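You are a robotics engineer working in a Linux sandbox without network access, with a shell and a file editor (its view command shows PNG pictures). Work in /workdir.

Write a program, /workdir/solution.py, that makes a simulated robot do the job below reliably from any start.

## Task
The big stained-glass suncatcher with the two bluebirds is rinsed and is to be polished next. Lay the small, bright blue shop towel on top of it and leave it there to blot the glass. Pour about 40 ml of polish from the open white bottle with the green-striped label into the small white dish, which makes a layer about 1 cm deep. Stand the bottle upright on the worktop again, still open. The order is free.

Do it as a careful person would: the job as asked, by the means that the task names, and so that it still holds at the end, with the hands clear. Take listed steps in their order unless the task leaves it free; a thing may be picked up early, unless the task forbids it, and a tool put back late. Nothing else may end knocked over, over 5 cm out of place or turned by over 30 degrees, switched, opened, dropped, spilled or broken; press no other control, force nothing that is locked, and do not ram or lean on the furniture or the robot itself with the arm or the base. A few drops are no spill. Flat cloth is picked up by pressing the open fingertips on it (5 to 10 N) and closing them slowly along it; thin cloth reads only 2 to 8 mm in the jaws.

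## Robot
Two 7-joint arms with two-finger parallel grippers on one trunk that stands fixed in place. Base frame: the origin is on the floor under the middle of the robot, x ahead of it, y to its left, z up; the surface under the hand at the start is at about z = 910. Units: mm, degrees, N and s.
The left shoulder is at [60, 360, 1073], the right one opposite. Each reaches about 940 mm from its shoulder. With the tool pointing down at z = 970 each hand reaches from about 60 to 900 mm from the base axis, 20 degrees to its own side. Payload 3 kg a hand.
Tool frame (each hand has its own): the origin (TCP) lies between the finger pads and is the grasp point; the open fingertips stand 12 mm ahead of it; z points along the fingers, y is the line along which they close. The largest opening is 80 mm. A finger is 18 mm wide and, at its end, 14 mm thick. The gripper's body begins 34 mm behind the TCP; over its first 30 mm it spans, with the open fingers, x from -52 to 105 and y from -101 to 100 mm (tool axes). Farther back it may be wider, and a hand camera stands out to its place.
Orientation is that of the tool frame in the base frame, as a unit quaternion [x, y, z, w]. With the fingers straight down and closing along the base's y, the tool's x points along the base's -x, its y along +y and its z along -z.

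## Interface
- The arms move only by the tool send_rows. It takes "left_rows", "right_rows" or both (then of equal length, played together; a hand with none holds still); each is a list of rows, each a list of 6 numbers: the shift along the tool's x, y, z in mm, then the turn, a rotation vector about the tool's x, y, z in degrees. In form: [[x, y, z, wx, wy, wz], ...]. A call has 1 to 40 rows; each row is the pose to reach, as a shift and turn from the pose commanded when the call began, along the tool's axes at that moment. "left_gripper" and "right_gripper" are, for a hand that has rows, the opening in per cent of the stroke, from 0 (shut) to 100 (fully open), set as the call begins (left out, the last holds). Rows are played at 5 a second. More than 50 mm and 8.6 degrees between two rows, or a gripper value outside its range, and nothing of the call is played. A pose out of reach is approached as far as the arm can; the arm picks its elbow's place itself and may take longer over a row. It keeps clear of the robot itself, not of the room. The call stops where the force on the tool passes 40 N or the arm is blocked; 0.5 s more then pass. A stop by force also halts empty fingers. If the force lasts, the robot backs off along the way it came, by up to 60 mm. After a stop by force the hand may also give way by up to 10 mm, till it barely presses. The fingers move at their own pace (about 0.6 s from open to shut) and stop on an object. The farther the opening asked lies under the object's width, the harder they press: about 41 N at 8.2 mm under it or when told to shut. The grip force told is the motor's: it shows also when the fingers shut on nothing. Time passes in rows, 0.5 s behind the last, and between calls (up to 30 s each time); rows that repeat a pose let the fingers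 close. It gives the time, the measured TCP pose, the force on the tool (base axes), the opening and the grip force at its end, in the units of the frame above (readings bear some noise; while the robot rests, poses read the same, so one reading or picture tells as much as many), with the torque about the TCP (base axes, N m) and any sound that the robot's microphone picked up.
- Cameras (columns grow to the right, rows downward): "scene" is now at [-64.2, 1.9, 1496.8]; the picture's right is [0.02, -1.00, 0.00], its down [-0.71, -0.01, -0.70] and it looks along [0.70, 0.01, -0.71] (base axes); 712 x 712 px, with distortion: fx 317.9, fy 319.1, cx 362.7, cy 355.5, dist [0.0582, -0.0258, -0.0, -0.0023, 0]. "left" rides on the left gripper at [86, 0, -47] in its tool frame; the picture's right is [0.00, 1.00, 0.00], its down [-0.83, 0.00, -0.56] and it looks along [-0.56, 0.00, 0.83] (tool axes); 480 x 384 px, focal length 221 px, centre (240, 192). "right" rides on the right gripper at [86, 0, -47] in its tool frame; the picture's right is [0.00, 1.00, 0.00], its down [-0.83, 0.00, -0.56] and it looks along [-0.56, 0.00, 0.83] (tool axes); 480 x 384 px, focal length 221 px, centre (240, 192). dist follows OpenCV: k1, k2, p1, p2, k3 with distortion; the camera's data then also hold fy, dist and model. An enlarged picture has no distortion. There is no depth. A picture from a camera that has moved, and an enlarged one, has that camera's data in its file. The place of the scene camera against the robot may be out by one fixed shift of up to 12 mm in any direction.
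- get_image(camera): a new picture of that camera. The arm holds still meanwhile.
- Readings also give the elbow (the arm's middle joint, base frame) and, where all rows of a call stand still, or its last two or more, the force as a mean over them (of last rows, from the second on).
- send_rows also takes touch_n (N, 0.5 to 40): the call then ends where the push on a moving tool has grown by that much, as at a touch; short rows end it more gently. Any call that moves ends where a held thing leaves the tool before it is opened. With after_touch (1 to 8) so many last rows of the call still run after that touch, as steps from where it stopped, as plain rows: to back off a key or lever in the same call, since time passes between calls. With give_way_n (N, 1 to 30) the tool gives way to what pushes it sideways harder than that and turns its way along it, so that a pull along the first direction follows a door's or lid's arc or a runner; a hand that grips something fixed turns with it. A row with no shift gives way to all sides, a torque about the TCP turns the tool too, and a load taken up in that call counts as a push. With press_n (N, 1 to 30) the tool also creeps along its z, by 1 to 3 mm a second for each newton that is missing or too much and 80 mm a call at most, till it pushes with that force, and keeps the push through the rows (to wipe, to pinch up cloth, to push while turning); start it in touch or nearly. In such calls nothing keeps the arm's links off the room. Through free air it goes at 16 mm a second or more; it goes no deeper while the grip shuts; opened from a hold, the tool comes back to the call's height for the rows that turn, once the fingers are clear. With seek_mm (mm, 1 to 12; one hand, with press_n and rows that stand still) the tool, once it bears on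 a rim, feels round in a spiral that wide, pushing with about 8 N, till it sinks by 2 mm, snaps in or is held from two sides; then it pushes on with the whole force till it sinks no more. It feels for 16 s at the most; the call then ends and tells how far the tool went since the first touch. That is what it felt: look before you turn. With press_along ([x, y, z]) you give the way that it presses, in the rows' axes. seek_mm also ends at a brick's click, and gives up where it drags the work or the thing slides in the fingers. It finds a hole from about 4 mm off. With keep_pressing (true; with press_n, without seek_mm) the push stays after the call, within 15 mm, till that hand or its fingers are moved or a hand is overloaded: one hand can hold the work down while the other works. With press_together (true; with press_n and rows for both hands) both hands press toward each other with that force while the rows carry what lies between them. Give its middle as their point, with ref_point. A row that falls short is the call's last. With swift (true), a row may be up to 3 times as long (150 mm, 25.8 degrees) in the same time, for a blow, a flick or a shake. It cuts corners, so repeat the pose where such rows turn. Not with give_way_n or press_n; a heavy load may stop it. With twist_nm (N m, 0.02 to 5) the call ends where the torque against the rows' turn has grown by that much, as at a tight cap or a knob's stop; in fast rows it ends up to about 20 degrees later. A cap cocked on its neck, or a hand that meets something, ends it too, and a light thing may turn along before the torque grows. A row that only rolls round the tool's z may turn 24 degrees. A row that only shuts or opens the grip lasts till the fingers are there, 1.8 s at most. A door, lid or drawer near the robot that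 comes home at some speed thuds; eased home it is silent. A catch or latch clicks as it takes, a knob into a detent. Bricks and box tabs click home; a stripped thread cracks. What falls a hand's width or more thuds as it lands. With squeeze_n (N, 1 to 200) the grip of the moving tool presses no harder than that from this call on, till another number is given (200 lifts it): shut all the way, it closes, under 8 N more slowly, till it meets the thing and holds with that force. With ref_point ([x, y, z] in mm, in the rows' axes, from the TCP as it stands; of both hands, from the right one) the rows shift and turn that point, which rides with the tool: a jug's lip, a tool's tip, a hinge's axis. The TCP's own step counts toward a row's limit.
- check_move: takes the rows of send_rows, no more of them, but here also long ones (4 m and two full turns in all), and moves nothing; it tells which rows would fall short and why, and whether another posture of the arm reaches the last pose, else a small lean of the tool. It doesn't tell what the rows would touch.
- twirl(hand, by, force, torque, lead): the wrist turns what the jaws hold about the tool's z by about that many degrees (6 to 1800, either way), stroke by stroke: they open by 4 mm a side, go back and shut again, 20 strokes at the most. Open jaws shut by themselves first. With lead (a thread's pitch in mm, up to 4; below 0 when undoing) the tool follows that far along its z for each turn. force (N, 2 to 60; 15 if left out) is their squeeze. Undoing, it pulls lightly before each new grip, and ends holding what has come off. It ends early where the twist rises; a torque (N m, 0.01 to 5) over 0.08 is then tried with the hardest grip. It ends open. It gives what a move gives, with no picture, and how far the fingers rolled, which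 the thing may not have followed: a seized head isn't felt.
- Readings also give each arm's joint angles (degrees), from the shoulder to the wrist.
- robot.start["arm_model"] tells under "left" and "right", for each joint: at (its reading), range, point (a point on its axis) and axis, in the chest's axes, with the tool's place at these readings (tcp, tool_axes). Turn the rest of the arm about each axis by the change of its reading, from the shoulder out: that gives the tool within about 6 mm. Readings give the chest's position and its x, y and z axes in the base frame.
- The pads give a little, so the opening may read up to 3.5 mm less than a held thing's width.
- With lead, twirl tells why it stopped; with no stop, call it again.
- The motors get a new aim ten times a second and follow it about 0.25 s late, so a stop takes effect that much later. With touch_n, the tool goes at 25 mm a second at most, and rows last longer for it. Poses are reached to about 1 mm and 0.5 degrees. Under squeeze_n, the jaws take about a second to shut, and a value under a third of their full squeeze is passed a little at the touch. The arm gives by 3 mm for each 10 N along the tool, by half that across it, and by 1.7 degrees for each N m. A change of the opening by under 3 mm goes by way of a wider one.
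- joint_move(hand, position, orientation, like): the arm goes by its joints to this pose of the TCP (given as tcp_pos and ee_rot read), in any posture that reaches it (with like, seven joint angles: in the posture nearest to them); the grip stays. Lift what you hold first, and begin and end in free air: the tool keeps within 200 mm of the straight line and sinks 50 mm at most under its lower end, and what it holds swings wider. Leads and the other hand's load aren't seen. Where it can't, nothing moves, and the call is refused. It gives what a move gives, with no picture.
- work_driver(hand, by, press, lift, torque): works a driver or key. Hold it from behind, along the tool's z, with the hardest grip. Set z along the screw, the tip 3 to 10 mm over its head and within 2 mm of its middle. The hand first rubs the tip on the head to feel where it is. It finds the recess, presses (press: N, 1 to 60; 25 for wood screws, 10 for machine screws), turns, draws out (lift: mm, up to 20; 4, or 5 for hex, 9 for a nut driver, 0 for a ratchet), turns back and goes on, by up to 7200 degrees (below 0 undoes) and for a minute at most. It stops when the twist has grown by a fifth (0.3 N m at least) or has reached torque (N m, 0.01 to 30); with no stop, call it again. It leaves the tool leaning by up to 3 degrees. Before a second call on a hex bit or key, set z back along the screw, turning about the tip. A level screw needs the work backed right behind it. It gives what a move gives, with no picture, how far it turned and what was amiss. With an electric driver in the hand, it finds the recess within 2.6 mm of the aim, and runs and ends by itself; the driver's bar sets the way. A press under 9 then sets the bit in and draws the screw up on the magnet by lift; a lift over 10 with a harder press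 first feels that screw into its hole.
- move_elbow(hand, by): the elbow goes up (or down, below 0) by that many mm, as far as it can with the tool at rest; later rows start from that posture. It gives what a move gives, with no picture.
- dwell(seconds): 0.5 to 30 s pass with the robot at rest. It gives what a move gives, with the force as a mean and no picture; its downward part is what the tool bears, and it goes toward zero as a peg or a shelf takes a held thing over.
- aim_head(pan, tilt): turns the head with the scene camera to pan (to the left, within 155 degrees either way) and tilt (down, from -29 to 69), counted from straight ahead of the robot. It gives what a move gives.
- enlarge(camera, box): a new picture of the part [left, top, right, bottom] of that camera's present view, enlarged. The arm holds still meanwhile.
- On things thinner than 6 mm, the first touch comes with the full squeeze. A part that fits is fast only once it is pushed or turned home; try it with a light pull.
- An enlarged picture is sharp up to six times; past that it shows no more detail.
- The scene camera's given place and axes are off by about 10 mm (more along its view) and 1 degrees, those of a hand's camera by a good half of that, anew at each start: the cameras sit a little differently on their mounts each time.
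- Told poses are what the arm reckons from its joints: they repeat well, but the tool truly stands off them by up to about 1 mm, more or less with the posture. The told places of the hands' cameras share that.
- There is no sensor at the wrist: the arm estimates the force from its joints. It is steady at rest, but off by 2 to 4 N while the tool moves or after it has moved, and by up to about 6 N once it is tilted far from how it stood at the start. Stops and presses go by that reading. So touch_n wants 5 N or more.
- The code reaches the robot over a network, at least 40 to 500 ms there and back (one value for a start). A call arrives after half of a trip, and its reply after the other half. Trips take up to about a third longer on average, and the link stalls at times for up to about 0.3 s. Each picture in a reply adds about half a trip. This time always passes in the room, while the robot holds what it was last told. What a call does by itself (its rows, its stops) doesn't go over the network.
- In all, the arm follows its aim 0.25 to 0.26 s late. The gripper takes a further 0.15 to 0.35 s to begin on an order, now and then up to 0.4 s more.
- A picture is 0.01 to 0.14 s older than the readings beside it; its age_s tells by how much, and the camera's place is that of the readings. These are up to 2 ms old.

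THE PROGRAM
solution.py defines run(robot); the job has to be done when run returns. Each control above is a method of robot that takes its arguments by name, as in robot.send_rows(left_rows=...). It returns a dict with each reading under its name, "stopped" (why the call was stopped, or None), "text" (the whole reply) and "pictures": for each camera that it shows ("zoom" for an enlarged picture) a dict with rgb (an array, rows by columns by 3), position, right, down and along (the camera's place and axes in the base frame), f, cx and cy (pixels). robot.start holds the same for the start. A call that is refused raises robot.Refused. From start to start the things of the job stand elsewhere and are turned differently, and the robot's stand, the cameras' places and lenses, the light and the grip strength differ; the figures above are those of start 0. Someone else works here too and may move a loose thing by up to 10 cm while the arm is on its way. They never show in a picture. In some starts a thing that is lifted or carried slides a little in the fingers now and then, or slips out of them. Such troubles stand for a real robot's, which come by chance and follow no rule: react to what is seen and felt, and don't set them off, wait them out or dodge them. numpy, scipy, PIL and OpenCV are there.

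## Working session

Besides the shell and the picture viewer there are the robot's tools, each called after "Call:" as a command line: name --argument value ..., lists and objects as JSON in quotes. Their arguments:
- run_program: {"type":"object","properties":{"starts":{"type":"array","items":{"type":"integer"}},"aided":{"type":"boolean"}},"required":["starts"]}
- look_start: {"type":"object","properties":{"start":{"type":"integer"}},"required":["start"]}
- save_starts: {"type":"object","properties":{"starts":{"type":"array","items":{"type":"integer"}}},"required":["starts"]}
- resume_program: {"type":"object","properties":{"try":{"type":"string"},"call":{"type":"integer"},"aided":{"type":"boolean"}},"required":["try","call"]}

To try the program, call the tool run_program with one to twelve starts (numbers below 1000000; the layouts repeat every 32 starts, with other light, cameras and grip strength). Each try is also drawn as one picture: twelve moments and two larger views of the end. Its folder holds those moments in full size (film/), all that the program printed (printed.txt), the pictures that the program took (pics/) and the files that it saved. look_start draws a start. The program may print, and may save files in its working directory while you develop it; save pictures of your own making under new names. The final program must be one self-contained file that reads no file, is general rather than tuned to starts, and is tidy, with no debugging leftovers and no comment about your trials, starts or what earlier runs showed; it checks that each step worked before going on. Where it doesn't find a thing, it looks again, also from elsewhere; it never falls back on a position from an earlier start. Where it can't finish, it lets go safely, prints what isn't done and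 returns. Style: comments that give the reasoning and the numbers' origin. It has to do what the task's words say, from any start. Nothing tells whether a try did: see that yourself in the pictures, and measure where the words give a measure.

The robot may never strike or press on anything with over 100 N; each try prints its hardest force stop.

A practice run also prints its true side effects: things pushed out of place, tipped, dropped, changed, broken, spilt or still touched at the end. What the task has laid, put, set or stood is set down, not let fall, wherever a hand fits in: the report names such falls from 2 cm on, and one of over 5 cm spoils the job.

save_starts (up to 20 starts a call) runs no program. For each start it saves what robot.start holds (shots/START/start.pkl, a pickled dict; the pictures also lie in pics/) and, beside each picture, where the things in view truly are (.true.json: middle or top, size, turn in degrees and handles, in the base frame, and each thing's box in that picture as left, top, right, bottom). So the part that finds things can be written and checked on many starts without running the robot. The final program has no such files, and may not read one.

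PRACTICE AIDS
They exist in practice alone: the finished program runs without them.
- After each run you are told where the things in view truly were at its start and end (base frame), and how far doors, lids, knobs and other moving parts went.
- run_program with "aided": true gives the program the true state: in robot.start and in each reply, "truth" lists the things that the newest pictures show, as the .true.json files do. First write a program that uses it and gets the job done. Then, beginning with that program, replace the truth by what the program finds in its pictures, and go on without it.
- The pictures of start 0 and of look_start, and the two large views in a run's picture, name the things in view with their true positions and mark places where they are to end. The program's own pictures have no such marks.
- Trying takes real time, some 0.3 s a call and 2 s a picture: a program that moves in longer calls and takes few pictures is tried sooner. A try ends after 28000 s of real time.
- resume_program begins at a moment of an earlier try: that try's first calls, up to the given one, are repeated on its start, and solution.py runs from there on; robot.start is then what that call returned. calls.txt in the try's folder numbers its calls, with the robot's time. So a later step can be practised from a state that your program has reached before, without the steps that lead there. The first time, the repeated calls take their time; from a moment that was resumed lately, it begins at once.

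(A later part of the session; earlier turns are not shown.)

```bash
cd /workdir; ls; cat src/10_base.py src/20_arm.py
```

```text
dbg.py
exp1.py
exp2.py
exp3.py
exp4.py
exp5.py
exp6.py
exp7.py
lib0.py
mont.py
pics
plan0.py
runs
shots
solution.py
src
start0
t1.py
t2.py
t3.py
t4.py
t5.py
tab.py
v
import cv2
import numpy as np
from scipy.ndimage import gaussian_filter1d
from scipy.optimize import least_squares, minimize
from scipy.spatial.transform import Rotation

# Units are mm, degrees and N; places are in the base frame unless said otherwise.
TOP = 910.0                      # the worktop, from the job's description
UP = np.array([0.0, 0.0, 1.0])
HANDS = ("left", "right")


class Trouble(Exception):
    """A step did not work; the text says which."""


# ---------------------------------------------------------------- geometry

def unit(v):
    return v / np.linalg.norm(v, axis=-1, keepdims=True)


def at_height(xy, z):
    xy = np.asarray(xy, float)[..., :2]
    return np.concatenate([xy, np.broadcast_to(z, xy.shape[:-1])[..., None]], -1)


def heading(azimuth):
    a = np.radians(azimuth)
    return np.stack([np.cos(a), np.sin(a), 0 * a], -1)


def azimuth_of(v):
    return np.degrees(np.arctan2(v[..., 1], v[..., 0]))


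def wrap(angle):
    return (angle + 180) % 360 - 180


def tool_axes(azimuth, pitch):
    """Tool axes (columns): fingers point along the azimuth, pitch degrees below level, and
    close level. The camera rides above them and looks 34 degrees more steeply."""
    azimuth, pitch = np.broadcast_arrays(azimuth, pitch)
    p = np.radians(pitch)[..., None]
    x = heading(azimuth) * np.sin(p) + UP * np.cos(p)
    z = heading(azimuth) * np.cos(p) - UP * np.sin(p)
    return np.stack([x, np.cross(z, x), z], -1)


def turn(rotvec):
    return Rotation.from_rotvec(rotvec, degrees=True).as_matrix()


def turn_between(a, b):
    """Rotation vector from axes a to axes b, in a's axes."""
    return Rotation.from_matrix(a.T @ b).as_rotvec(degrees=True)


def straight(start, end, mm, deg):
    """Poses (place, axes) on the straight way from start to end, in steps of at most mm and deg."""
    w = turn_between(start[1], end[1])
    n = int(np.ceil(max(np.linalg.norm(end[0] - start[0]) / mm, np.linalg.norm(w) / deg, 1)))
    return [(start[0] + (end[0] - start[0]) * k / n, start[1] @ turn(w * k / n))
            for k in range(1, n + 1)]


def circle(radius, n=48):
    return radius * heading(np.arange(n) * 360 / n)


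# ---------------------------------------------------------------- cameras

class View:
    """A picture with its camera. fix is the mount's error: shift and turn in camera axes."""

    def __init__(self, picture, camera, fix=np.zeros(6)):
        self.picture, self.camera = picture, camera
        self.rgb = picture["rgb"].astype(np.float32)
        told = np.column_stack([picture[k] for k in ("right", "down", "along")])
        self.told = np.array(picture["position"], float), Rotation.from_matrix(told).as_matrix()
        self.matrix = np.array([[picture["f"], 0, picture["cx"]],
                                [0, picture.get("fy", picture["f"]), picture["cy"]], [0, 0, 1]])
        self.dist = np.array(picture.get("dist", np.zeros(5)), float)
        self.mount(fix)

    def mount(self, fix):
        place, axes = self.told
        self.place, self.axes = place + axes @ fix[:3], axes @ turn(fix[3:])
        return self

    def depth(self, points):
        return (points - self.place) @ self.axes[:, 2]

    def project(self, points):
        """Pixels of points; those behind or far beside the camera land outside the picture."""
        d = (points - self.place) @ self.axes
        xy = d[..., :2] / np.maximum(d[..., 2:], 1e-3)
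        x, y = np.moveaxis(np.clip(xy, -20, 20), -1, 0)
        if self.dist.any():
            k1, k2, p1, p2, k3 = self.dist
            r2 = np.minimum(x * x + y * y, 2.5)      # the lens model holds only inside the picture
            g = 1 + r2 * (k1 + r2 * (k2 + r2 * k3))
            x, y = (x * g + 2 * p1 * x * y + p2 * (r2 + 2 * x * x),
                    y * g + 2 * p2 * x * y + p1 * (r2 + 2 * y * y))
        return np.stack([x, y], -1) * self.matrix.diagonal()[:2] + self.matrix[:2, 2]

    def on_plane(self, pixels, z):
        """Where the rays of these pixels meet the level plane at z."""
        xy = cv2.undistortPoints(np.array(pixels, float).reshape(-1, 1, 2), self.matrix, self.dist)
        rays = np.c_[xy[:, 0], np.ones(len(xy))] @ self.axes.T
        points = self.place + rays * (z - self.place[2]) / rays[:, 2:]
        return points.reshape(np.shape(pixels)[:-1] + (3,))

    def shows(self, points, border=0):
        uv = self.project(points)
        return ((uv >= border) & (uv <= np.array(self.rgb.shape[1::-1]) - 1 - border)).all(-1)

    def sample(self, image, points):
        """Values of an image of this view at a 2D array of points; NaN outside the picture."""
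        uv = self.project(points).astype(np.float32)
        return cv2.remap(image, uv, None, cv2.INTER_LINEAR, borderValue=(np.nan,) * 3)


def level_grid(middle, half, step, z):
    """Square of points on a level plane: rows run along x, columns along y."""
    steps = np.arange(-half, half + step / 2, step)
    return at_height(np.stack(np.meshgrid(steps, steps, indexing="ij"), -1) + middle[:2], z)


def match_worktop(a, b, middle):
    """Pixel pairs of two views that show the same speckles of the granite near middle."""
    grid = level_grid(middle, 240, 1.0, TOP)
    maps = []
    for view in (a, b):
        grey = view.sample(np.log(view.rgb.mean(2) + 10), grid)
        seen = np.isfinite(grey)
        grey = np.where(seen, grey, 0).astype(np.float32)
        # Speckles are 2 to 8 mm wide; the band pass drops grain, shading and glare.
        maps.append((cv2.GaussianBlur(grey, None, 1.2) - cv2.GaussianBlur(grey, None, 5), seen))
    (first, seen_a), (second, seen_b) = maps
    half, reach = 20, 45             # reach covers the stated mount errors at this distance
    pairs = []
    for i in range(half + reach, len(grid) - half - reach, 30):
        for j in range(half + reach, len(grid) - half - reach, 30):
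            patch = np.s_[i - half:i + half + 1, j - half:j + half + 1]
            if not (seen_a[patch].all() and seen_b[patch].all()):
                continue
            area = second[i - half - reach:i + half + reach + 1, j - half - reach:j + half + reach + 1]
            fit = cv2.matchTemplate(area, first[patch], cv2.TM_CCOEFF_NORMED)
            r, c = np.unravel_index(fit.argmax(), fit.shape)
            if fit[r, c] > 0.6 and 0 < min(r, c) and max(r, c) < 2 * reach:
                shift = [r + peak_offset(fit[r - 1:r + 2, c]), c + peak_offset(fit[r, c - 1:c + 2])]
                pairs.append([grid[i, j], grid[i, j] + np.r_[np.array(shift) - reach, 0]])
    pairs = np.array(pairs).reshape(-1, 2, 3)
    return a.project(pairs[:, 0]), b.project(pairs[:, 1])


def peak_offset(three):
    """Place of a parabola's peak through three values, from the middle one."""
    return 0.5 * (three[0] - three[2]) / min(three[0] - 2 * three[1] + three[2], -1e-9)


def fit_mounts(hand_views, scene_view, middle):
    """Mount errors (hand camera, scene camera) that make all views agree on the granite."""
    views = hand_views + [scene_view]
    links = [(a, b, *match_worktop(a, b, middle)) for k, a in enumerate(views) for b in views[k + 1:]]
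    links = [link for link in links if len(link[2]) >= 6]
    if sum(b is not scene_view for _, b, _, _ in links) < 3:
        raise Trouble("the hand camera's views of the worktop do not match")
    spread = np.repeat([5, 0.6, 12, 1.0], 3)         # the stated sizes of the mount errors

    def misfit(fix):
        for view in views:
            view.mount(fix[6:] if view is scene_view else fix[:6])
        gaps = [(a.on_plane(pa, TOP) - b.on_plane(pb, TOP))[:, :2].ravel() for a, b, pa, pb in links]
        return np.concatenate(gaps + [fix / spread])

    fix = least_squares(misfit, np.zeros(12), loss="soft_l1", x_scale=spread).x
    fix = least_squares(misfit, fix, loss="cauchy", x_scale=spread).x
    if np.median(np.abs(misfit(fix))) > 1.5:
        raise Trouble("the cameras do not agree on the worktop")
    return fix[:6], fix[6:]


# ---------------------------------------------------------------- the arms

class Arm:
    """Kinematics of one arm, for many postures at once (q has one posture per row)."""

    def __init__(self, start, hand):
        model, chest = start["arm_model"][hand], np.array(start["chest position"])
        self.side = 1 if hand == "left" else -1
        self.zero = np.array(model["at"])
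        self.low, self.high = np.array(model["range"]).T
        self.points, self.axes = np.array(model["point"]) + chest, unit(np.array(model["axis"]))
        self.tcp = np.array(model["tcp"]) + chest
        self.tool = Rotation.from_matrix(np.array(model["tool_axes"]).T).as_matrix()
        self.cross = np.array([np.cross(np.eye(3), a) for a in self.axes])
        self.shoulder = self.points[0]

    def forward(self, q):
        """TCP, tool axes, and each joint's point and axis."""
        rot, shift = np.tile(np.eye(3), (len(q), 1, 1)), np.zeros((len(q), 3))
        points, axes = np.empty((2, len(q), 7, 3))
        angles = np.radians(q - self.zero)[:, :, None, None]
        for i, k in enumerate(self.cross):
            points[:, i], axes[:, i] = rot @ self.points[i] + shift, rot @ self.axes[i]
            rot = rot @ (np.eye(3) + np.sin(angles[:, i]) * k + (1 - np.cos(angles[:, i])) * (k @ k))
            shift = points[:, i] - rot @ self.points[i]
        return rot @ self.tcp + shift, rot @ self.tool, points, axes

    def follow(self, q, place, tool, rounds=4):
        """Postures that reach a pose with the least joint motion from q, which is how the arm
        follows rows, and whether they reach it (to 1.5 mm and 0.3 degrees)."""
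        for _ in range(rounds):
            tcp, now, points, axes = self.forward(q)
            error = np.c_[(place - tcp) / 300, Rotation.from_matrix(tool @ now.swapaxes(1, 2)).as_rotvec()]
            jt = np.concatenate([np.cross(axes, tcp[:, None] - points) / 300, axes], 2)
            step = (jt @ np.linalg.solve(jt.swapaxes(1, 2) @ jt + 1e-3 * np.eye(6), error[..., None]))[..., 0]
            step *= np.minimum(1, 0.35 / (np.abs(step).max(1, keepdims=True) + 1e-9))
            q = np.clip(q + np.degrees(step), self.low, self.high)
        return q, np.abs(error).max(1) < 5e-3

    def seed(self, place, azimuth, swivel):
        """Rough elbow-up postures for a tool that points down at place, camera toward azimuth."""
        reach = azimuth_of(place - self.shoulder)
        roll = (self.side * (azimuth + 180 - reach) - self.low[6]) % 360 + self.low[6]
        q = np.broadcast_arrays(-self.side * reach - swivel, 0, swivel, 120, 0, 60, roll)
        return np.clip(np.column_stack([np.atleast_1d(j) for j in q]), self.low, self.high)

    def joint_room(self, q):
        return np.minimum(q - self.low, self.high - q).min(1)

    # Balls round the shoulder and column (4), upper arm and elbow (3), forearm and wrist (5) and
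    # hand (3). Joint housings bulge by about 130 mm along their axes.
    RADII = np.array([65, 65, 75, 80, 70, 65, 65, 80, 60, 60, 55, 60, 45, 45, 25.0])

    def balls(self, q):
        tcp, tool, points, axes = self.forward(q)
        shoulder, elbow, wrist = points[:, 1], points[:, 3], points[:, 4]
        x, y, z = np.moveaxis(tool, -1, 0)
        return np.stack([
            shoulder + 65 * axes[:, 1], shoulder - 65 * axes[:, 1], shoulder - 120 * UP, shoulder - 240 * UP,
            (shoulder + points[:, 2]) / 2, elbow + 55 * axes[:, 3], elbow - 55 * axes[:, 3],
            (elbow + wrist) / 2, wrist + 70 * axes[:, 5], wrist - 70 * axes[:, 5], tcp - 237 * z, tcp - 147 * z,
            tcp - 67 * z + 65 * y, tcp - 67 * z - 65 * y, tcp - 47 * z + 86 * x], 1)


def gap_between(balls, radii, others, other_radii):
    """Smallest gap, per posture, between two sets of balls."""
    apart = np.linalg.norm(balls[:, :, None] - others[:, None], axis=-1)
    return (apart - radii[:, None] - other_radii).min((1, 2))


class Rig:
    """The robot, with poses in the base frame and pictures as corrected Views."""

    def __init__(self, robot):
        self.robot, self.read = robot, dict(robot.start)
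        self.arms = {hand: Arm(robot.start, hand) for hand in HANDS}
        self.fix = {camera: np.zeros(6) for camera in HANDS + ("scene",)}
        self.lens = {camera: View(picture, camera) for camera, picture in robot.start["pictures"].items()}

    def call(self, name, **arguments):
        try:
            reply = getattr(self.robot, name)(**arguments)
        except self.robot.Refused as why:
            raise Trouble(f"{name} was refused ({why})") from why
        self.read.update(reply)
        return reply

    def pose(self, hand):
        return (np.array(self.read[hand + "_tcp_pos"]),
                Rotation.from_quat(self.read[hand + "_ee_rot"]).as_matrix())

    def joints(self, hand):
        return np.array([self.read[hand + "_joint angles"]])

    def opening(self, hand):
        return self.read[hand + "_opening"]

    def rows(self, hand, poses):
        place, axes = self.pose(hand)
        return [np.r_[axes.T @ (p - place), turn_between(axes, a)].tolist() for p, a in poses]

    def reachable(self, hand, poses):
        reply = self.call("check_move", **{hand + "_rows": self.rows(hand, poses)})
        return "fall short" not in reply["text"]

    def move(self, hand, *poses, mm=40, deg=7, grip=None, touch=None):
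        """Go through the poses in straight lines, at mm and deg per row. With touch (N) the move
        may end early, and tells whether it did; any other stop is a Trouble."""
        way = [self.pose(hand)]
        for pose in poses:
            way += straight(way[-1], pose, mm, deg)
        extra = {} if grip is None else {hand + "_gripper": grip}
        if touch:
            extra["touch_n"] = touch
        for k in range(1, len(way), 40):
            stopped = self.call("send_rows", **{hand + "_rows": self.rows(hand, way[k:k + 40])}, **extra)["stopped"]
            if stopped and touch:
                return True
            if stopped:
                raise Trouble(f"the {hand} arm was stopped ({stopped})")
        place, axes = self.pose(hand)
        if np.linalg.norm(place - way[-1][0]) > 8 or np.linalg.norm(turn_between(axes, way[-1][1])) > 3:
            raise Trouble(f"the {hand} hand did not reach its pose")
        return False

    def shift(self, hand, by, **how):
        place, axes = self.pose(hand)
        return self.move(hand, (place + by, axes), **how)

    def swing(self, hand, place, axes, posture):
        """Go to a pose by the joints, in the posture given."""
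        reply = self.call("joint_move", hand=hand, position=place.tolist(), like=np.ravel(posture).tolist(),
                          orientation=Rotation.from_matrix(axes).as_quat().tolist())
        if reply["stopped"] or np.linalg.norm(self.pose(hand)[0] - place) > 8:
            raise Trouble(f"the {hand} arm did not reach its posture ({reply['stopped']})")

    def grip(self, hand, percent):
        # 1.2 s of rows cover the gripper's delay and stroke.
        self.call("send_rows", **{hand + "_rows": [[0] * 6] * 6, hand + "_gripper": percent})

    def look(self, camera):
        picture = self.call("get_image", camera=camera)["pictures"][camera]
        self.lens[camera] = View(picture, camera, self.fix[camera])
        return self.lens[camera]

    def close_up(self, view, points):
        """Enlarged picture round the points; the camera must not have moved since the view."""
        uv = view.project(points).reshape(-1, 2)
        size = np.array(view.rgb.shape[1::-1])
        low = np.clip(np.floor(uv.min(0)), 0, size - 40)
        high = np.clip(np.ceil(uv.max(0)), low + 40, size)
        picture = self.call("enlarge", camera=view.camera, box=[int(v) for v in (*low, *high)])["pictures"]["zoom"]
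        return View(picture, view.camera, self.fix[view.camera])


# Where a hand's camera sits and looks, in tool axes, from the robot's description.
CAMERA_AT, CAMERA_ALONG = np.array([86.0, 0.0, -47.0]), np.array([-0.562, 0.0, 0.827])
```

```bash
cd /workdir; cat src/30_see.py src/40_plan.py
```

```text
# ---------------------------------------------------------------- finding things

# The bottle and the dish, as measured in calibrated close-ups.
BOTTLE_R, BOTTLE_H, NECK_R = 26.0, 148.0, 12.7
RING_R, RING_H = 15.4, 132.0     # the green ring under the neck
DISH_R, DISH_H = 44.7, 46.0
DISH_FLOOR, DISH_INNER_R = 6.0, 37.0


def ramp(value, low, high):
    return np.clip((value - low) / (high - low), 0, 1).astype(np.float32)


def colour_maps(view):
    """Per pixel, from 0 to 1: label green, and anything but the brown granite. Ratios of the
    channels keep both free of brightness; blue over red is about 0.35 on granite, 0.9 on white."""
    r, g, b = np.moveaxis(cv2.GaussianBlur(view.rgb, None, 0.7) + 6, -1, 0)
    green = ramp((g - r) / (g + r), 0.0, 0.25) * ramp(g / b, 0.85, 1.0)
    return {"green": green, "pale": ramp(b / r, 0.45, 0.75) * ramp(r + g + b, 70, 130)}


def arc(colour, radius, height, first, last, inward, upward=0.0):
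    """An edge on a round thing, from angle first to last (0 faces the camera). The colour lies
    on its side toward (inward, upward) and not on the other."""
    return colour, np.array([(radius, height, a, -inward, upward) for a in np.linspace(first, last, 16)])


def flanks(colour, radius, low, high):
    return colour, np.array([(radius, z, a, -1, 0) for z in np.linspace(low, high, 8) for a in (-82, 82)])


NECK_EDGES = [arc("green", RING_R, RING_H - 1, -100, 100, 1), arc("green", NECK_R, RING_H + 1, -60, 60, -1),
              arc("pale", NECK_R, BOTTLE_H, 100, 260, 1)]
BODY_EDGES = [flanks("pale", BOTTLE_R, 5, 100), arc("pale", BOTTLE_R - 0.5, 2, -70, 70, 1),
              arc("green", BOTTLE_R, 87, -65, 65, 0, -1), arc("green", BOTTLE_R, 72, -65, 65, 0, 1)]
BOTTLE_EDGES = NECK_EDGES + BODY_EDGES
DISH_EDGES = [arc("pale", DISH_R, 43.5, 70, 172, 1), arc("pale", DISH_R, 43.5, 188, 290, 1),
              arc("pale", 41.5, 1, -70, 70, 1)]


def edge_scores(view, maps, edges, feet, axis, reach):
    """How well a round thing standing on each of the feet explains the picture: the mean colour
    step over its edges, taken reach mm to either side. Edges outside the picture count as 0."""
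    axis = np.broadcast_to(axis, feet.shape)[:, None]
    toward = view.place - feet[:, None]
    toward = unit(toward - axis * (toward * axis).sum(-1, keepdims=True))
    across = np.cross(axis, toward)
    total = 0
    for colour, table in edges:
        radius, height, angle, outward, upward = table.T[:, :, None]
        out = toward * np.cos(np.radians(angle)) + across * np.sin(np.radians(angle))
        points, step = feet[:, None] + radius * out + height * axis, reach * (outward * out + upward * axis)
        contrast = view.sample(maps[colour], points + step) - view.sample(maps[colour], points - step)
        total = total + np.nan_to_num(contrast).mean(1)
    return total / len(edges)


def standing_places(view, edges, middle, half):
    """The likeliest places (best first, with their scores) of a round thing on the worktop."""
    maps = colour_maps(view)
    grid = level_grid(middle, half, 5.0, TOP)
    scores = np.array([edge_scores(view, maps, edges, row, UP, 5.0) for row in grid], np.float32)
    peaks = scores == cv2.dilate(scores, np.ones((13, 13), np.uint8))
    order = np.argsort(-scores[peaks])[:4]
    return list(zip(grid[peaks][order], scores[peaks][order]))


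def settle(view, edges, place, half):
    """Place, within about half of the one given, where the edges fit best, and that fit."""
    maps = colour_maps(view)
    pixel = view.depth(place + 60 * UP) / view.matrix[0, 0]
    for span, step, reach in ((half, 2.5, 3.0), (3.0, 0.5, max(1.2, 1.5 * pixel))):
        feet = level_grid(place, span, step, TOP).reshape(-1, 3)
        scores = edge_scores(view, maps, edges, feet, UP, reach)
        place = feet[scores.argmax()]
    return place, scores.max()


def from_above(view, middle, half, z, step=2.0):
    """The view redrawn as a map of the level plane at z: its points, and red, green and blue."""
    grid = level_grid(middle, half, step, z)
    rgb = np.nan_to_num(view.sample(cv2.GaussianBlur(view.rgb, None, 0.6), grid))
    return grid, np.moveaxis(rgb + 4, -1, 0)


def blobs(mask, grid):
    """Points of each connected patch of the mask, largest first."""
    count, labels = cv2.connectedComponents(mask.astype(np.uint8), connectivity=4)
    return sorted((grid[labels == k] for k in range(1, count)), key=len, reverse=True)


class Towel:
    """Outline of the towel as seen from above."""

    def __init__(self, points, step):
        self.points, self.area = points, len(points) * step ** 2
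        self.middle = points.mean(0)
        _, _, angle = cv2.minAreaRect(points[:, :2].astype(np.float32))
        self.azimuth = (angle + 45) % 90 - 45        # of the sides that run away from the robot

    def extent(self, direction):
        """From where to where it reaches along a direction, counted from its middle."""
        return np.percentile((self.points - self.middle) @ direction, [1, 99])


def find_towel(view, middle, half, z):
    """The largest patch of bright sky blue, if it has a towel's size. The wings of the birds and
    the towel's mirror image in the wall are under half as bright, the blue bowl has less green."""
    grid, (r, g, b) = from_above(view, middle, half, z)
    blue = (b > 1.6 * r) & (b > 1.1 * g) & (g > 0.42 * b) & (g > 1.25 * r)
    if blue.sum() < 500:
        return None
    mask = (blue & (b > 0.5 * np.percentile(b[blue], 90))).astype(np.uint8)
    mask = cv2.morphologyEx(mask, cv2.MORPH_CLOSE, np.ones((3, 3), np.uint8))
    found = blobs(cv2.morphologyEx(mask, cv2.MORPH_OPEN, np.ones((7, 7), np.uint8)), grid)
    towel = Towel(found[0], 2.0) if found else None
    return towel if towel and 6000 < towel.area < 45000 else None


def find_heart(view, middle, half, z):
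    """The red heart between the bluebirds' beaks, which is the suncatcher's middle: a small red
    patch with dark blue glass on opposite sides of it."""
    grid, (r, g, b) = from_above(view, middle, half, z)
    navy = grid[(b > 1.4 * r) & (b > 1.15 * g) & (b > 16)]
    best, best_score = None, 800.0
    for patch in blobs((r > 2.4 * g) & (r > 1.8 * b) & (b > 0.8 * g) & (r > 40), grid):
        if not 100 < 4 * len(patch) < 1200:          # it measures about 28 by 28 mm
            continue
        offsets = navy - patch.mean(0)
        offsets = offsets[np.abs(np.linalg.norm(offsets, axis=1) - 135) < 65]
        sides = offsets @ circle(1, 12).T > 70
        score = 4.0 * np.minimum(sides[:, :6].sum(0), sides[:, 6:].sum(0)).max()
        if score > best_score:
            best, best_score = patch.mean(0), score
    return best


def outline(foot, radius, height):
    """Points round an upright cylinder, for framing a close-up."""
    return np.concatenate([foot + circle(radius, 12), foot + circle(radius, 12) + height * UP])


# ---------------------------------------------------------------- planning the pour

GRIP_H = 80.0        # above the foot: 20 mm of straight body remain if the bottle slides
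GRIP_PITCH = 15.0    # steeper, the bottle's shoulder would meet the gripper's body
CARRY_H = 25.0       # under the foot while carrying: low, yet over the 16 mm cap
STAND_OFF = 92.0     # from the dish's middle to the upright bottle: both radii and 20 mm
# Stations (back, up) of the hand on its way to the bottle; at the first it clears the bottle
# even when it swings.
STATIONS = ((90, 240), (90, 130), (90, 10), (45, 0), (0, 0))


class Hold:
    """How the bottle sits in the hand: its foot in tool axes, and the tool's pitch at which it
    stands upright."""

    def __init__(self, foot=None, pitch=GRIP_PITCH):
        self.pitch = pitch
        self.axis, _, self.front = tool_axes(0, pitch)[[2, 1, 0]]
        self.foot = self.front - GRIP_H * self.axis if foot is None else foot
        self.lip = self.foot + BOTTLE_H * self.axis + NECK_R * self.front

    def upright(self, foot, azimuth):
        """Tool pose that holds the bottle upright with its foot there."""
        axes = tool_axes(azimuth, self.pitch)
        return foot - axes @ self.foot, axes

    def tilted(self, dish, azimuth, tilt):
        """Tool pose that holds the bottle tilted toward the dish. The lip comes in to 7 mm short
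        of the middle, as a slow stream falls nearly straight. It sinks as far as the foot's edge
        allows, and at most to where the bottle's belly is 12 mm over the rim."""
        axes, a = tool_axes(azimuth, self.pitch + tilt), np.radians(tilt)
        height = max(CARRY_H + BOTTLE_H * np.cos(a) + (BOTTLE_R - NECK_R) * np.sin(a), DISH_H + 32)
        short = np.interp(tilt, [0, 45], [STAND_OFF - NECK_R, 7])
        return at_height(dish, TOP + height) - short * heading(azimuth) - axes @ self.lip, axes

    def carried(self, bottle, dish, grasp, pour, share):
        """Tool pose at a share of the way from the bottle's place to beside the dish: straight up
        to the circle of STAND_OFF round the dish, then along it."""
        away = (bottle - dish) * [1, 1, 0]
        round_by = wrap(pour + 180 - azimuth_of(away))
        free = np.degrees(np.arccos(min(STAND_OFF / np.linalg.norm(away), 1)))
        first = np.clip(round_by, -free, free)
        join = STAND_OFF * heading(azimuth_of(away) + first)
        line = np.linalg.norm(join - away, axis=-1) + 1e-6
        gone = share * (line + STAND_OFF * np.radians(np.abs(round_by - first)))
        along = np.sign(round_by) * np.degrees(np.maximum(gone - line, 0) / STAND_OFF)
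        place = (STAND_OFF * heading(azimuth_of(away) + first + along)
                 + (away - join) * np.maximum(1 - gone / line, 0)[..., None])
        return self.upright(at_height(dish + place, TOP + CARRY_H), grasp + share * (pour - grasp))

    def station(self, bottle, azimuth, back, up):
        return self.upright(at_height(bottle, TOP + up) - back * heading(azimuth), azimuth)

    def whole_way(self, bottle, dish, grasp, pour):
        """Tool poses from the first station to the steepest tilt that a pour may need."""
        stations = ((90, 240), (90, 185), (90, 130), (90, 70), (90, 10), (45, 0), (0, 0))
        return ([self.station(bottle, grasp, *s) for s in stations]
                + [self.carried(bottle, dish, grasp, pour, s) for s in np.linspace(0, 1, 13)]
                + [self.tilted(dish, pour, t) for t in np.linspace(0, 92, 11)[1:]])


def parked(arm):
    """Pose and posture out of the way: high, to the side, and short of the tap."""
    place, axes = np.array([380.0, arm.side * 620.0, 1330.0]), tool_axes(180, 90)
    return place, axes, arm.follow(arm.seed(place, 180, 0), place, axes, 30)[0]


def room_gap(balls, radii):
    """Gap to the worktop, to the row of things along the back wall (they begin 780 mm out) and
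    to the tap's side of the sink (from 560 mm out, over 340 mm to the right)."""
    x, y, z = np.moveaxis(balls, -1, 0)
    return (np.minimum.reduce([np.maximum(z - TOP, 220 - x), 780 - x, np.maximum(560 - x, y + 340)]) - radii).min(1)


def plan_pours(arms, hand, bottle, dish):
    """Ways (score, hand, grasp azimuth, pour azimuth, first posture) to do the pour with this
    hand, best first. Each is followed backward from the pour, where the tool points down and a
    posture is easy to guess. The score is the smallest margin on the way, 1 being ample."""
    arm, other = arms[hand], arms[HANDS[hand == "left"]]
    pour, swing, swivel = (g.ravel() for g in np.meshgrid(
        np.arange(-180, 180, 15.0), np.arange(-90, 91, 18.0), np.arange(-60, 61, 20.0)))
    grasp = pour + swing
    way = Hold().whole_way(bottle, dish, grasp, pour)[::-1]
    q, reached = arm.follow(arm.seed(dish, pour, swivel), *way[0], 25)
    other_balls, radii = other.balls(parked(other)[2]), Arm.RADII
    dish_ball = at_height(dish, TOP + 10)[None, None]
    score = np.where(reached, 1.2, -9.0)
    for place, axes in way:
        live = np.flatnonzero(score > -0.5)
        if not len(live):
            return []
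        new, reached = arm.follow(q[live], place[live], axes[live])
        balls = arm.balls(new)
        score[live] = np.minimum.reduce([
            score[live], np.where(reached, 9, -9), arm.joint_room(new) / 25,
            2 - np.abs(new - q[live]).max(1) / 20,                       # no whip near a singular posture
            (balls[:, 5:7, 2].mean(1) - arm.shoulder[2]) / 120,          # elbow up
            room_gap(balls[:, 5:12], radii[5:12]) / 50,
            gap_between(balls[:, 7:], radii[7:], balls[:, :5], radii[:5]) / 70,
            gap_between(balls[:, 5:], radii[5:], other_balls, radii) / 70,
            0.6 + gap_between(balls[:, 8:14], radii[8:14], dish_ball, np.array([DISH_R])) / 30])
        q[live] = new
    # Among equals: little turning, and the bottle not carried out over the worktop's front edge.
    nearest = np.min([(place + axes @ Hold().foot)[:, 0] for place, axes in way[10:23]], 0)
    score -= np.abs(swing) / 600 + np.maximum(min(bottle[0], dish[0], 330) - nearest, 0) / 300
    return [(score[k], hand, grasp[k], pour[k], q[k]) for k in np.argsort(-score)[:40] if score[k] > -0.5]
```

```bash
cd /workdir; cat src/60_job.py dbg.py exp7.py mont.py; ls runs
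```

```text
# ---------------------------------------------------------------- the job

class Bench:
    """What both tasks share: parking, camera checks and looking round."""

    def __init__(self, robot):
        self.rig = Rig(robot)
        self.checked = set()         # hands whose camera mount has been measured
        self.home = set()            # hands in the start's posture, from which rows lead anywhere
        self.home.update(HANDS)

    def go_home(self, hand):
        """Up, back from the wall and into the start's posture, in front of the robot."""
        rig, arm = self.rig, self.rig.arms[hand]
        place, axes = rig.pose(hand)
        if hand in self.home:
            rig.move(hand, (np.array([min(place[0], 430), place[1], max(place[2], 1260)]), axes))
            return
        place, axes = np.array([400.0, arm.side * 170.0, 1280.0]), tool_axes(180, 90)
        rig.swing(hand, place, axes, arm.follow(arm.seed(place, 180, 0), place, axes, 30)[0])
        self.home.add(hand)

    def park(self, hand):
        place, axes, _ = parked(self.rig.arms[hand])
        if np.linalg.norm(self.rig.pose(hand)[0] - place) > 10:
            self.go_home(hand)
            self.rig.move(hand, (place, axes), grip=100)

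    def aim(self, hand, target, azimuth, pitch, height):
        """Point the hand's camera at the target from that height over the worktop."""
        axes = tool_axes(azimuth, pitch)
        along = axes @ CAMERA_ALONG
        self.rig.move(hand, (target + along * (TOP + height - target[2]) / along[2] - axes @ CAMERA_AT, axes))
        return self.rig.look(hand)

    def take_up(self, hand):
        """Make this the working hand: the other one parked, this one's camera measured. Its mount
        may be out by 10 mm, more than the grip on the bottle allows."""
        rig, side = self.rig, self.rig.arms[hand].side
        self.park(HANDS[hand == "left"])
        self.go_home(hand)
        if hand in self.checked:
            return
        middle = np.array([450.0, 190.0 + side * 110, TOP])
        if "scene" not in self.checked:
            self.park(hand)
        scene = rig.close_up(rig.look("scene"), level_grid(middle, 240, 240, TOP))
        # Turns show the mount's shift across the view, heights the shift along it, steps its roll.
        shots = (((0, -40), 180, 60, 400), ((0, 60), 250, 72, 300), ((0, -60), 110, 72, 300), ((90, 0), 180, 88, 265))
        views = [self.aim(hand, middle + [dx, side * dy, 0], 180 + side * (azimuth - 180), pitch, height)
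                 for (dx, dy), azimuth, pitch, height in shots]
        rig.fix[hand], scene_fix = fit_mounts(views, scene, middle)
        if "scene" not in self.checked:
            rig.fix["scene"] = scene_fix
        self.checked.update((hand, "scene"))
        self.go_home(hand)

    def search(self, name, finder, spots):
        """Ask the finder in the scene camera's view, then in each hand's views of the spots."""
        found = finder(self.rig.look("scene"))
        for hand in HANDS:
            if found is None:
                self.park(hand)
        if found is None:
            found = finder(self.rig.look("scene"))
        for x, y in spots:
            if found is None:
                hand = HANDS[y < 100]
                self.take_up(hand)
                found = finder(self.aim(hand, np.array([x, y, TOP]), 180, 60 if x < 600 else 95, 380))
        if found is None:
            raise Trouble(f"the {name} was not found")
        return found


class Pouring:
    """Take the bottle from the side, tip it over the dish, and stand it down again."""

    def __init__(self, bench):
        self.bench, self.rig = bench, bench.rig
        self.bottle = self.dish = self.hand = self.hold = None

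    def sight(self, view, edges, size, middle, half):
        """Foot of the bottle or the dish near middle, confirmed in a close-up; None if not there."""
        for place, score in standing_places(view, edges, middle, half):
            # Beyond 750 mm stand the other bottles and bowls, and no arm could pour there.
            if score > 0.2 and place[0] < 750:
                near = self.rig.close_up(view, outline(place, size[0] + 20, size[1] + 15))
                place, fit = settle(near, edges, place, 10)
                NOTE("sight", view.camera, size, place, round(score, 2), round(fit, 2))
                if fit > 0.4:
                    return place
        return None

    def sight_bottle(self, view, middle, half):
        return self.sight(view, BOTTLE_EDGES, (BOTTLE_R, BOTTLE_H), middle, half)

    def sight_dish(self, view, middle, half):
        return self.sight(view, DISH_EDGES, (DISH_R, DISH_H), middle, half)

    def survey(self):
        middle, spots = np.array([450.0, 300.0, TOP]), ((400, 300), (400, 620), (420, 0))
        self.bottle = self.bench.search("bottle", lambda view: self.sight_bottle(view, middle, 550), spots)
        self.dish = self.bench.search("dish", lambda view: self.sight_dish(view, middle, 550), spots)

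    def choose_way(self):
        """Bring a hand to the first station of a way that the robot itself finds free."""
        rig, bench = self.rig, self.bench
        plans = [plan for hand in HANDS for plan in plan_pours(rig.arms, hand, self.bottle, self.dish)]
        # A hand that is at work already is worth a little of the margin.
        plans.sort(key=lambda plan: -plan[0] - 0.15 * (plan[1] == self.hand))
        tried = []
        for score, hand, grasp, pour, posture in plans:
            if len(tried) == 8:
                break
            if any(hand == h and abs(wrap(pour - p)) < 1 and np.abs(posture - q).max() < 25 for h, p, q in tried):
                continue
            tried.append((hand, pour, posture))
            NOTE("plan", round(score, 2), hand, grasp, pour, posture)
            if hand != self.hand or hand in bench.home:
                bench.take_up(hand)
            self.hand, self.grasp, self.pour = hand, grasp, pour
            way = Hold().whole_way(self.bottle, self.dish, grasp, pour)
            bench.home.discard(hand)
            try:
                rig.swing(hand, *way[0], posture)
            except Trouble as why:
                NOTE(why)
                continue
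            if rig.reachable(hand, way[1:]):
                return
        raise Trouble("no arm has a free way to pour")

    def approach(self):
        """Close in on the bottle station by station, looking at each. False if it has been moved
        so far that another way is needed; the hand is then back at the first station."""
        rig, hand, planned = self.rig, self.hand, self.bottle
        for k, (back, up) in enumerate(STATIONS):
            rig.move(hand, Hold().station(self.bottle, self.grasp, back, up), mm=35 if up else 15, grip=100)
            view = rig.look(hand)
            if back:
                seen = self.sight_bottle(view, self.bottle, 130)
            else:
                seen, fit = settle(view, NECK_EDGES, self.bottle, 10)
                NOTE("last look", seen, fit)
                seen = seen if fit > 0.4 else None
            if seen is None or np.linalg.norm(seen - planned) > 30:
                for station in STATIONS[:k][::-1]:
                    rig.move(hand, Hold().station(self.bottle, self.grasp, *station))
                return False
            self.bottle = seen
        rig.move(hand, Hold().station(self.bottle, self.grasp, 0, 0), mm=5)
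        return True


import pickle
_LOG=[]
def truth(rig,name):
    return next((t for t in rig.read.get('truth',[]) if t['name']==name),None)
def keep(rig,tag,view,**k):
    _LOG.append(dict(tag=tag,pic=view.picture,camera=view.camera,fix=rig.fix[view.camera].copy(),read={a:b for a,b in rig.read.items() if a not in('pictures','text','arm_model')},**k))
    return view
def flush():
    pickle.dump(_LOG,open('log.pkl','wb'))
np.set_printoptions(precision=1,suppress=True,linewidth=170)
def NOTE(*a): print(*a)
def run(robot):
    try: go(Bench(robot))
    finally: flush()
def go(bench):
    rig=bench.rig
    for h in HANDS: bench.park(h)
    p=Pouring(bench); p.survey(); p.choose_way(); print(rig.fix)
    assert p.approach()
    h=p.hand; rig.grip(h,0); keep(rig,'hold',rig.look(h)); print('true',truth(rig,'polish bottle')['centre'],truth(rig,'polish dish'))
    H=Hold()
    rig.move(h,H.carried(p.bottle,p.dish,p.grasp,p.pour,0),mm=8); keep(rig,'hold',rig.look(h))
    t=truth(rig,'polish bottle'); print('true',t['centre'])
    if t['centre'][2]<1003: return
    rig.move(h,*[H.carried(p.bottle,p.dish,p.grasp,p.pour,s) for s in np.linspace(0,1,13)[1:]],mm=15,deg=4); keep(rig,'hold',rig.look(h))
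    rig.move(h,*[H.tilted(p.dish,p.pour,t) for t in range(3,46,3)]); v=keep(rig,'hold',rig.look(h))
    p.dish=p.sight_dish(v,p.dish,60)
    rig.move(h,*[H.tilted(p.dish,p.pour,t) for t in range(48,75,2)])
    for t in list(np.arange(76,86.1,1))+[86]*4:
        rig.move(h,H.tilted(p.dish,p.pour,t)); rig.call('dwell',seconds=1.)
        v=keep(rig,'pour',rig.look(h),tilt=t,dish=p.dish)
    rig.move(h,*[H.tilted(p.dish,p.pour,t) for t in range(82,39,-3)]); rig.call('dwell',seconds=2.)
    v=keep(rig,'after',rig.look(h),dish=p.dish); keep(rig,'after',rig.close_up(v,outline(p.dish,52,50)),dish=p.dish)
    rig.move(h,*[H.tilted(p.dish,p.pour,t) for t in range(36,-1,-3)])
    v=keep(rig,'after',rig.look(h),dish=p.dish); keep(rig,'after',rig.close_up(v,outline(p.dish,52,50)),dish=p.dish)
    keep(rig,'after',rig.close_up(rig.look('scene'),outline(p.dish,52,50)),dish=p.dish)
import sys,cv2,numpy as np
def mont(files,out,cols,crop=None,scale=1):
    ims=[]
    for f in files:
        im=cv2.imread(f)
        if crop: im=im[crop[1]:crop[3],crop[0]:crop[2]]
        if scale!=1: im=cv2.resize(im,None,fx=scale,fy=scale,interpolation=cv2.INTER_CUBIC if scale>1 else cv2.INTER_AREA)
        ims.append(im)
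    h=max(i.shape[0] for i in ims); w=max(i.shape[1] for i in ims)
    rows=(len(ims)+cols-1)//cols
    M=np.zeros((rows*h,cols*w,3),np.uint8)
    for k,i in enumerate(ims): M[k//cols*h:k//cols*h+i.shape[0],k%cols*w:k%cols*w+i.shape[1]]=i
    cv2.imwrite(out,M)
if __name__=='__main__':
    mont(sys.argv[4:],sys.argv[1],int(sys.argv[2]),scale=float(sys.argv[3]))
003_start1
004_start0
005_start5
006_start5
007_start2
008_start2
009_start6
010_start11
010_start6
010_start9
011_start9
012_start9
013_start9
014_start9
```

```bash
cd /workdir; cat runs/014_start9/printed.txt | tail -30; ls runs/014_start9/pics | tail -12; python3 -c "
import pickle,cv2,numpy as np
L=pickle.load(open('runs/014_start9/log.pkl','rb'))
ims=[cv2.cvtColor(l['pic']['rgb'],cv2.COLOR_RGB2BGR) for l in L]
print(len(ims),[l['tag'] for l in L])
M=np.vstack([np.hstack(ims[:2]),np.hstack(ims[2:4])])
cv2.imwrite('v/a.png',M)
"
```

```text
sight scene (26.0, 148.0) [510.  267.5 910. ] 0.29 0.45
sight scene (44.7, 46.0) [483.  382.5 910. ] 0.6 0.5
plan 1.11 left 102.0 120.0 [-87.8 -39.7 107.1  87.  -30.8 115.5 -72.8]
{'left': array([ 5.9,  1.7,  9.2, -0. ,  0. ,  0.5]), 'right': array([0., 0., 0., 0., 0., 0.]), 'scene': array([ 11. ,   3.4, -12.6,  -0.7,   0.3,   0.3])}
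sight left (26.0, 148.0) [493. 252. 910.] 0.31 0.55
sight left (26.0, 148.0) [493. 252. 910.] 0.42 0.53
sight left (26.0, 148.0) [493.5 252.  910. ] 0.56 0.5
sight left (26.0, 148.0) [492.5 252.  910. ] 0.48 0.41
last look [493.  252.5 910. ] 0.69397074
true [493.0, 253.0, 984.0] {'name': 'polish dish', 'centre': [467.0, 368.0, 933.0], 'size': [90.0, 88.0, 46.0], 'yaw': -35.0, 'tilt': 0, 'foot_top_z': [910.0, 956.0]}
true [493.0, 253.0, 1008.0]
sight left (44.7, 46.0) [465.5 370.  910. ] 0.29 0.26
Traceback (most recent call last):
  File "solution.py", line 761, in run
    try: go(Bench(robot))
         ~~^^^^^^^^^^^^^^
  File "solution.py", line 776, in go
    rig.move(h,*[H.tilted(p.dish,p.pour,t) for t in range(48,75,2)])
                 ~~~~~~~~^^^^^^^^^^^^^^^^^
  File "solution.py", line 519, in tilted
    return at_height(dish, TOP + height) - short * heading(azimuth) - axes @ self.lip, axes
           ~~~~~~~~~^^^^^^^^^^^^^^^^^^^^
  File "solution.py", line 24, in at_height
    xy = np.asarray(xy, float)[..., :2]
         ~~~~~~~~~~~~~~~~~~~~~^^^^^^^^^
IndexError: too many indices for array: array is 0-dimensional, but 1 were indexed
042_left.json
042_left.png
046_left.json
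046_left.png
048_left.json
048_left.png
051_left.json
051_left.png
053_left.json
053_left.png
054_zoom.json
054_zoom.png
4 ['hold', 'hold', 'hold', 'hold']
```

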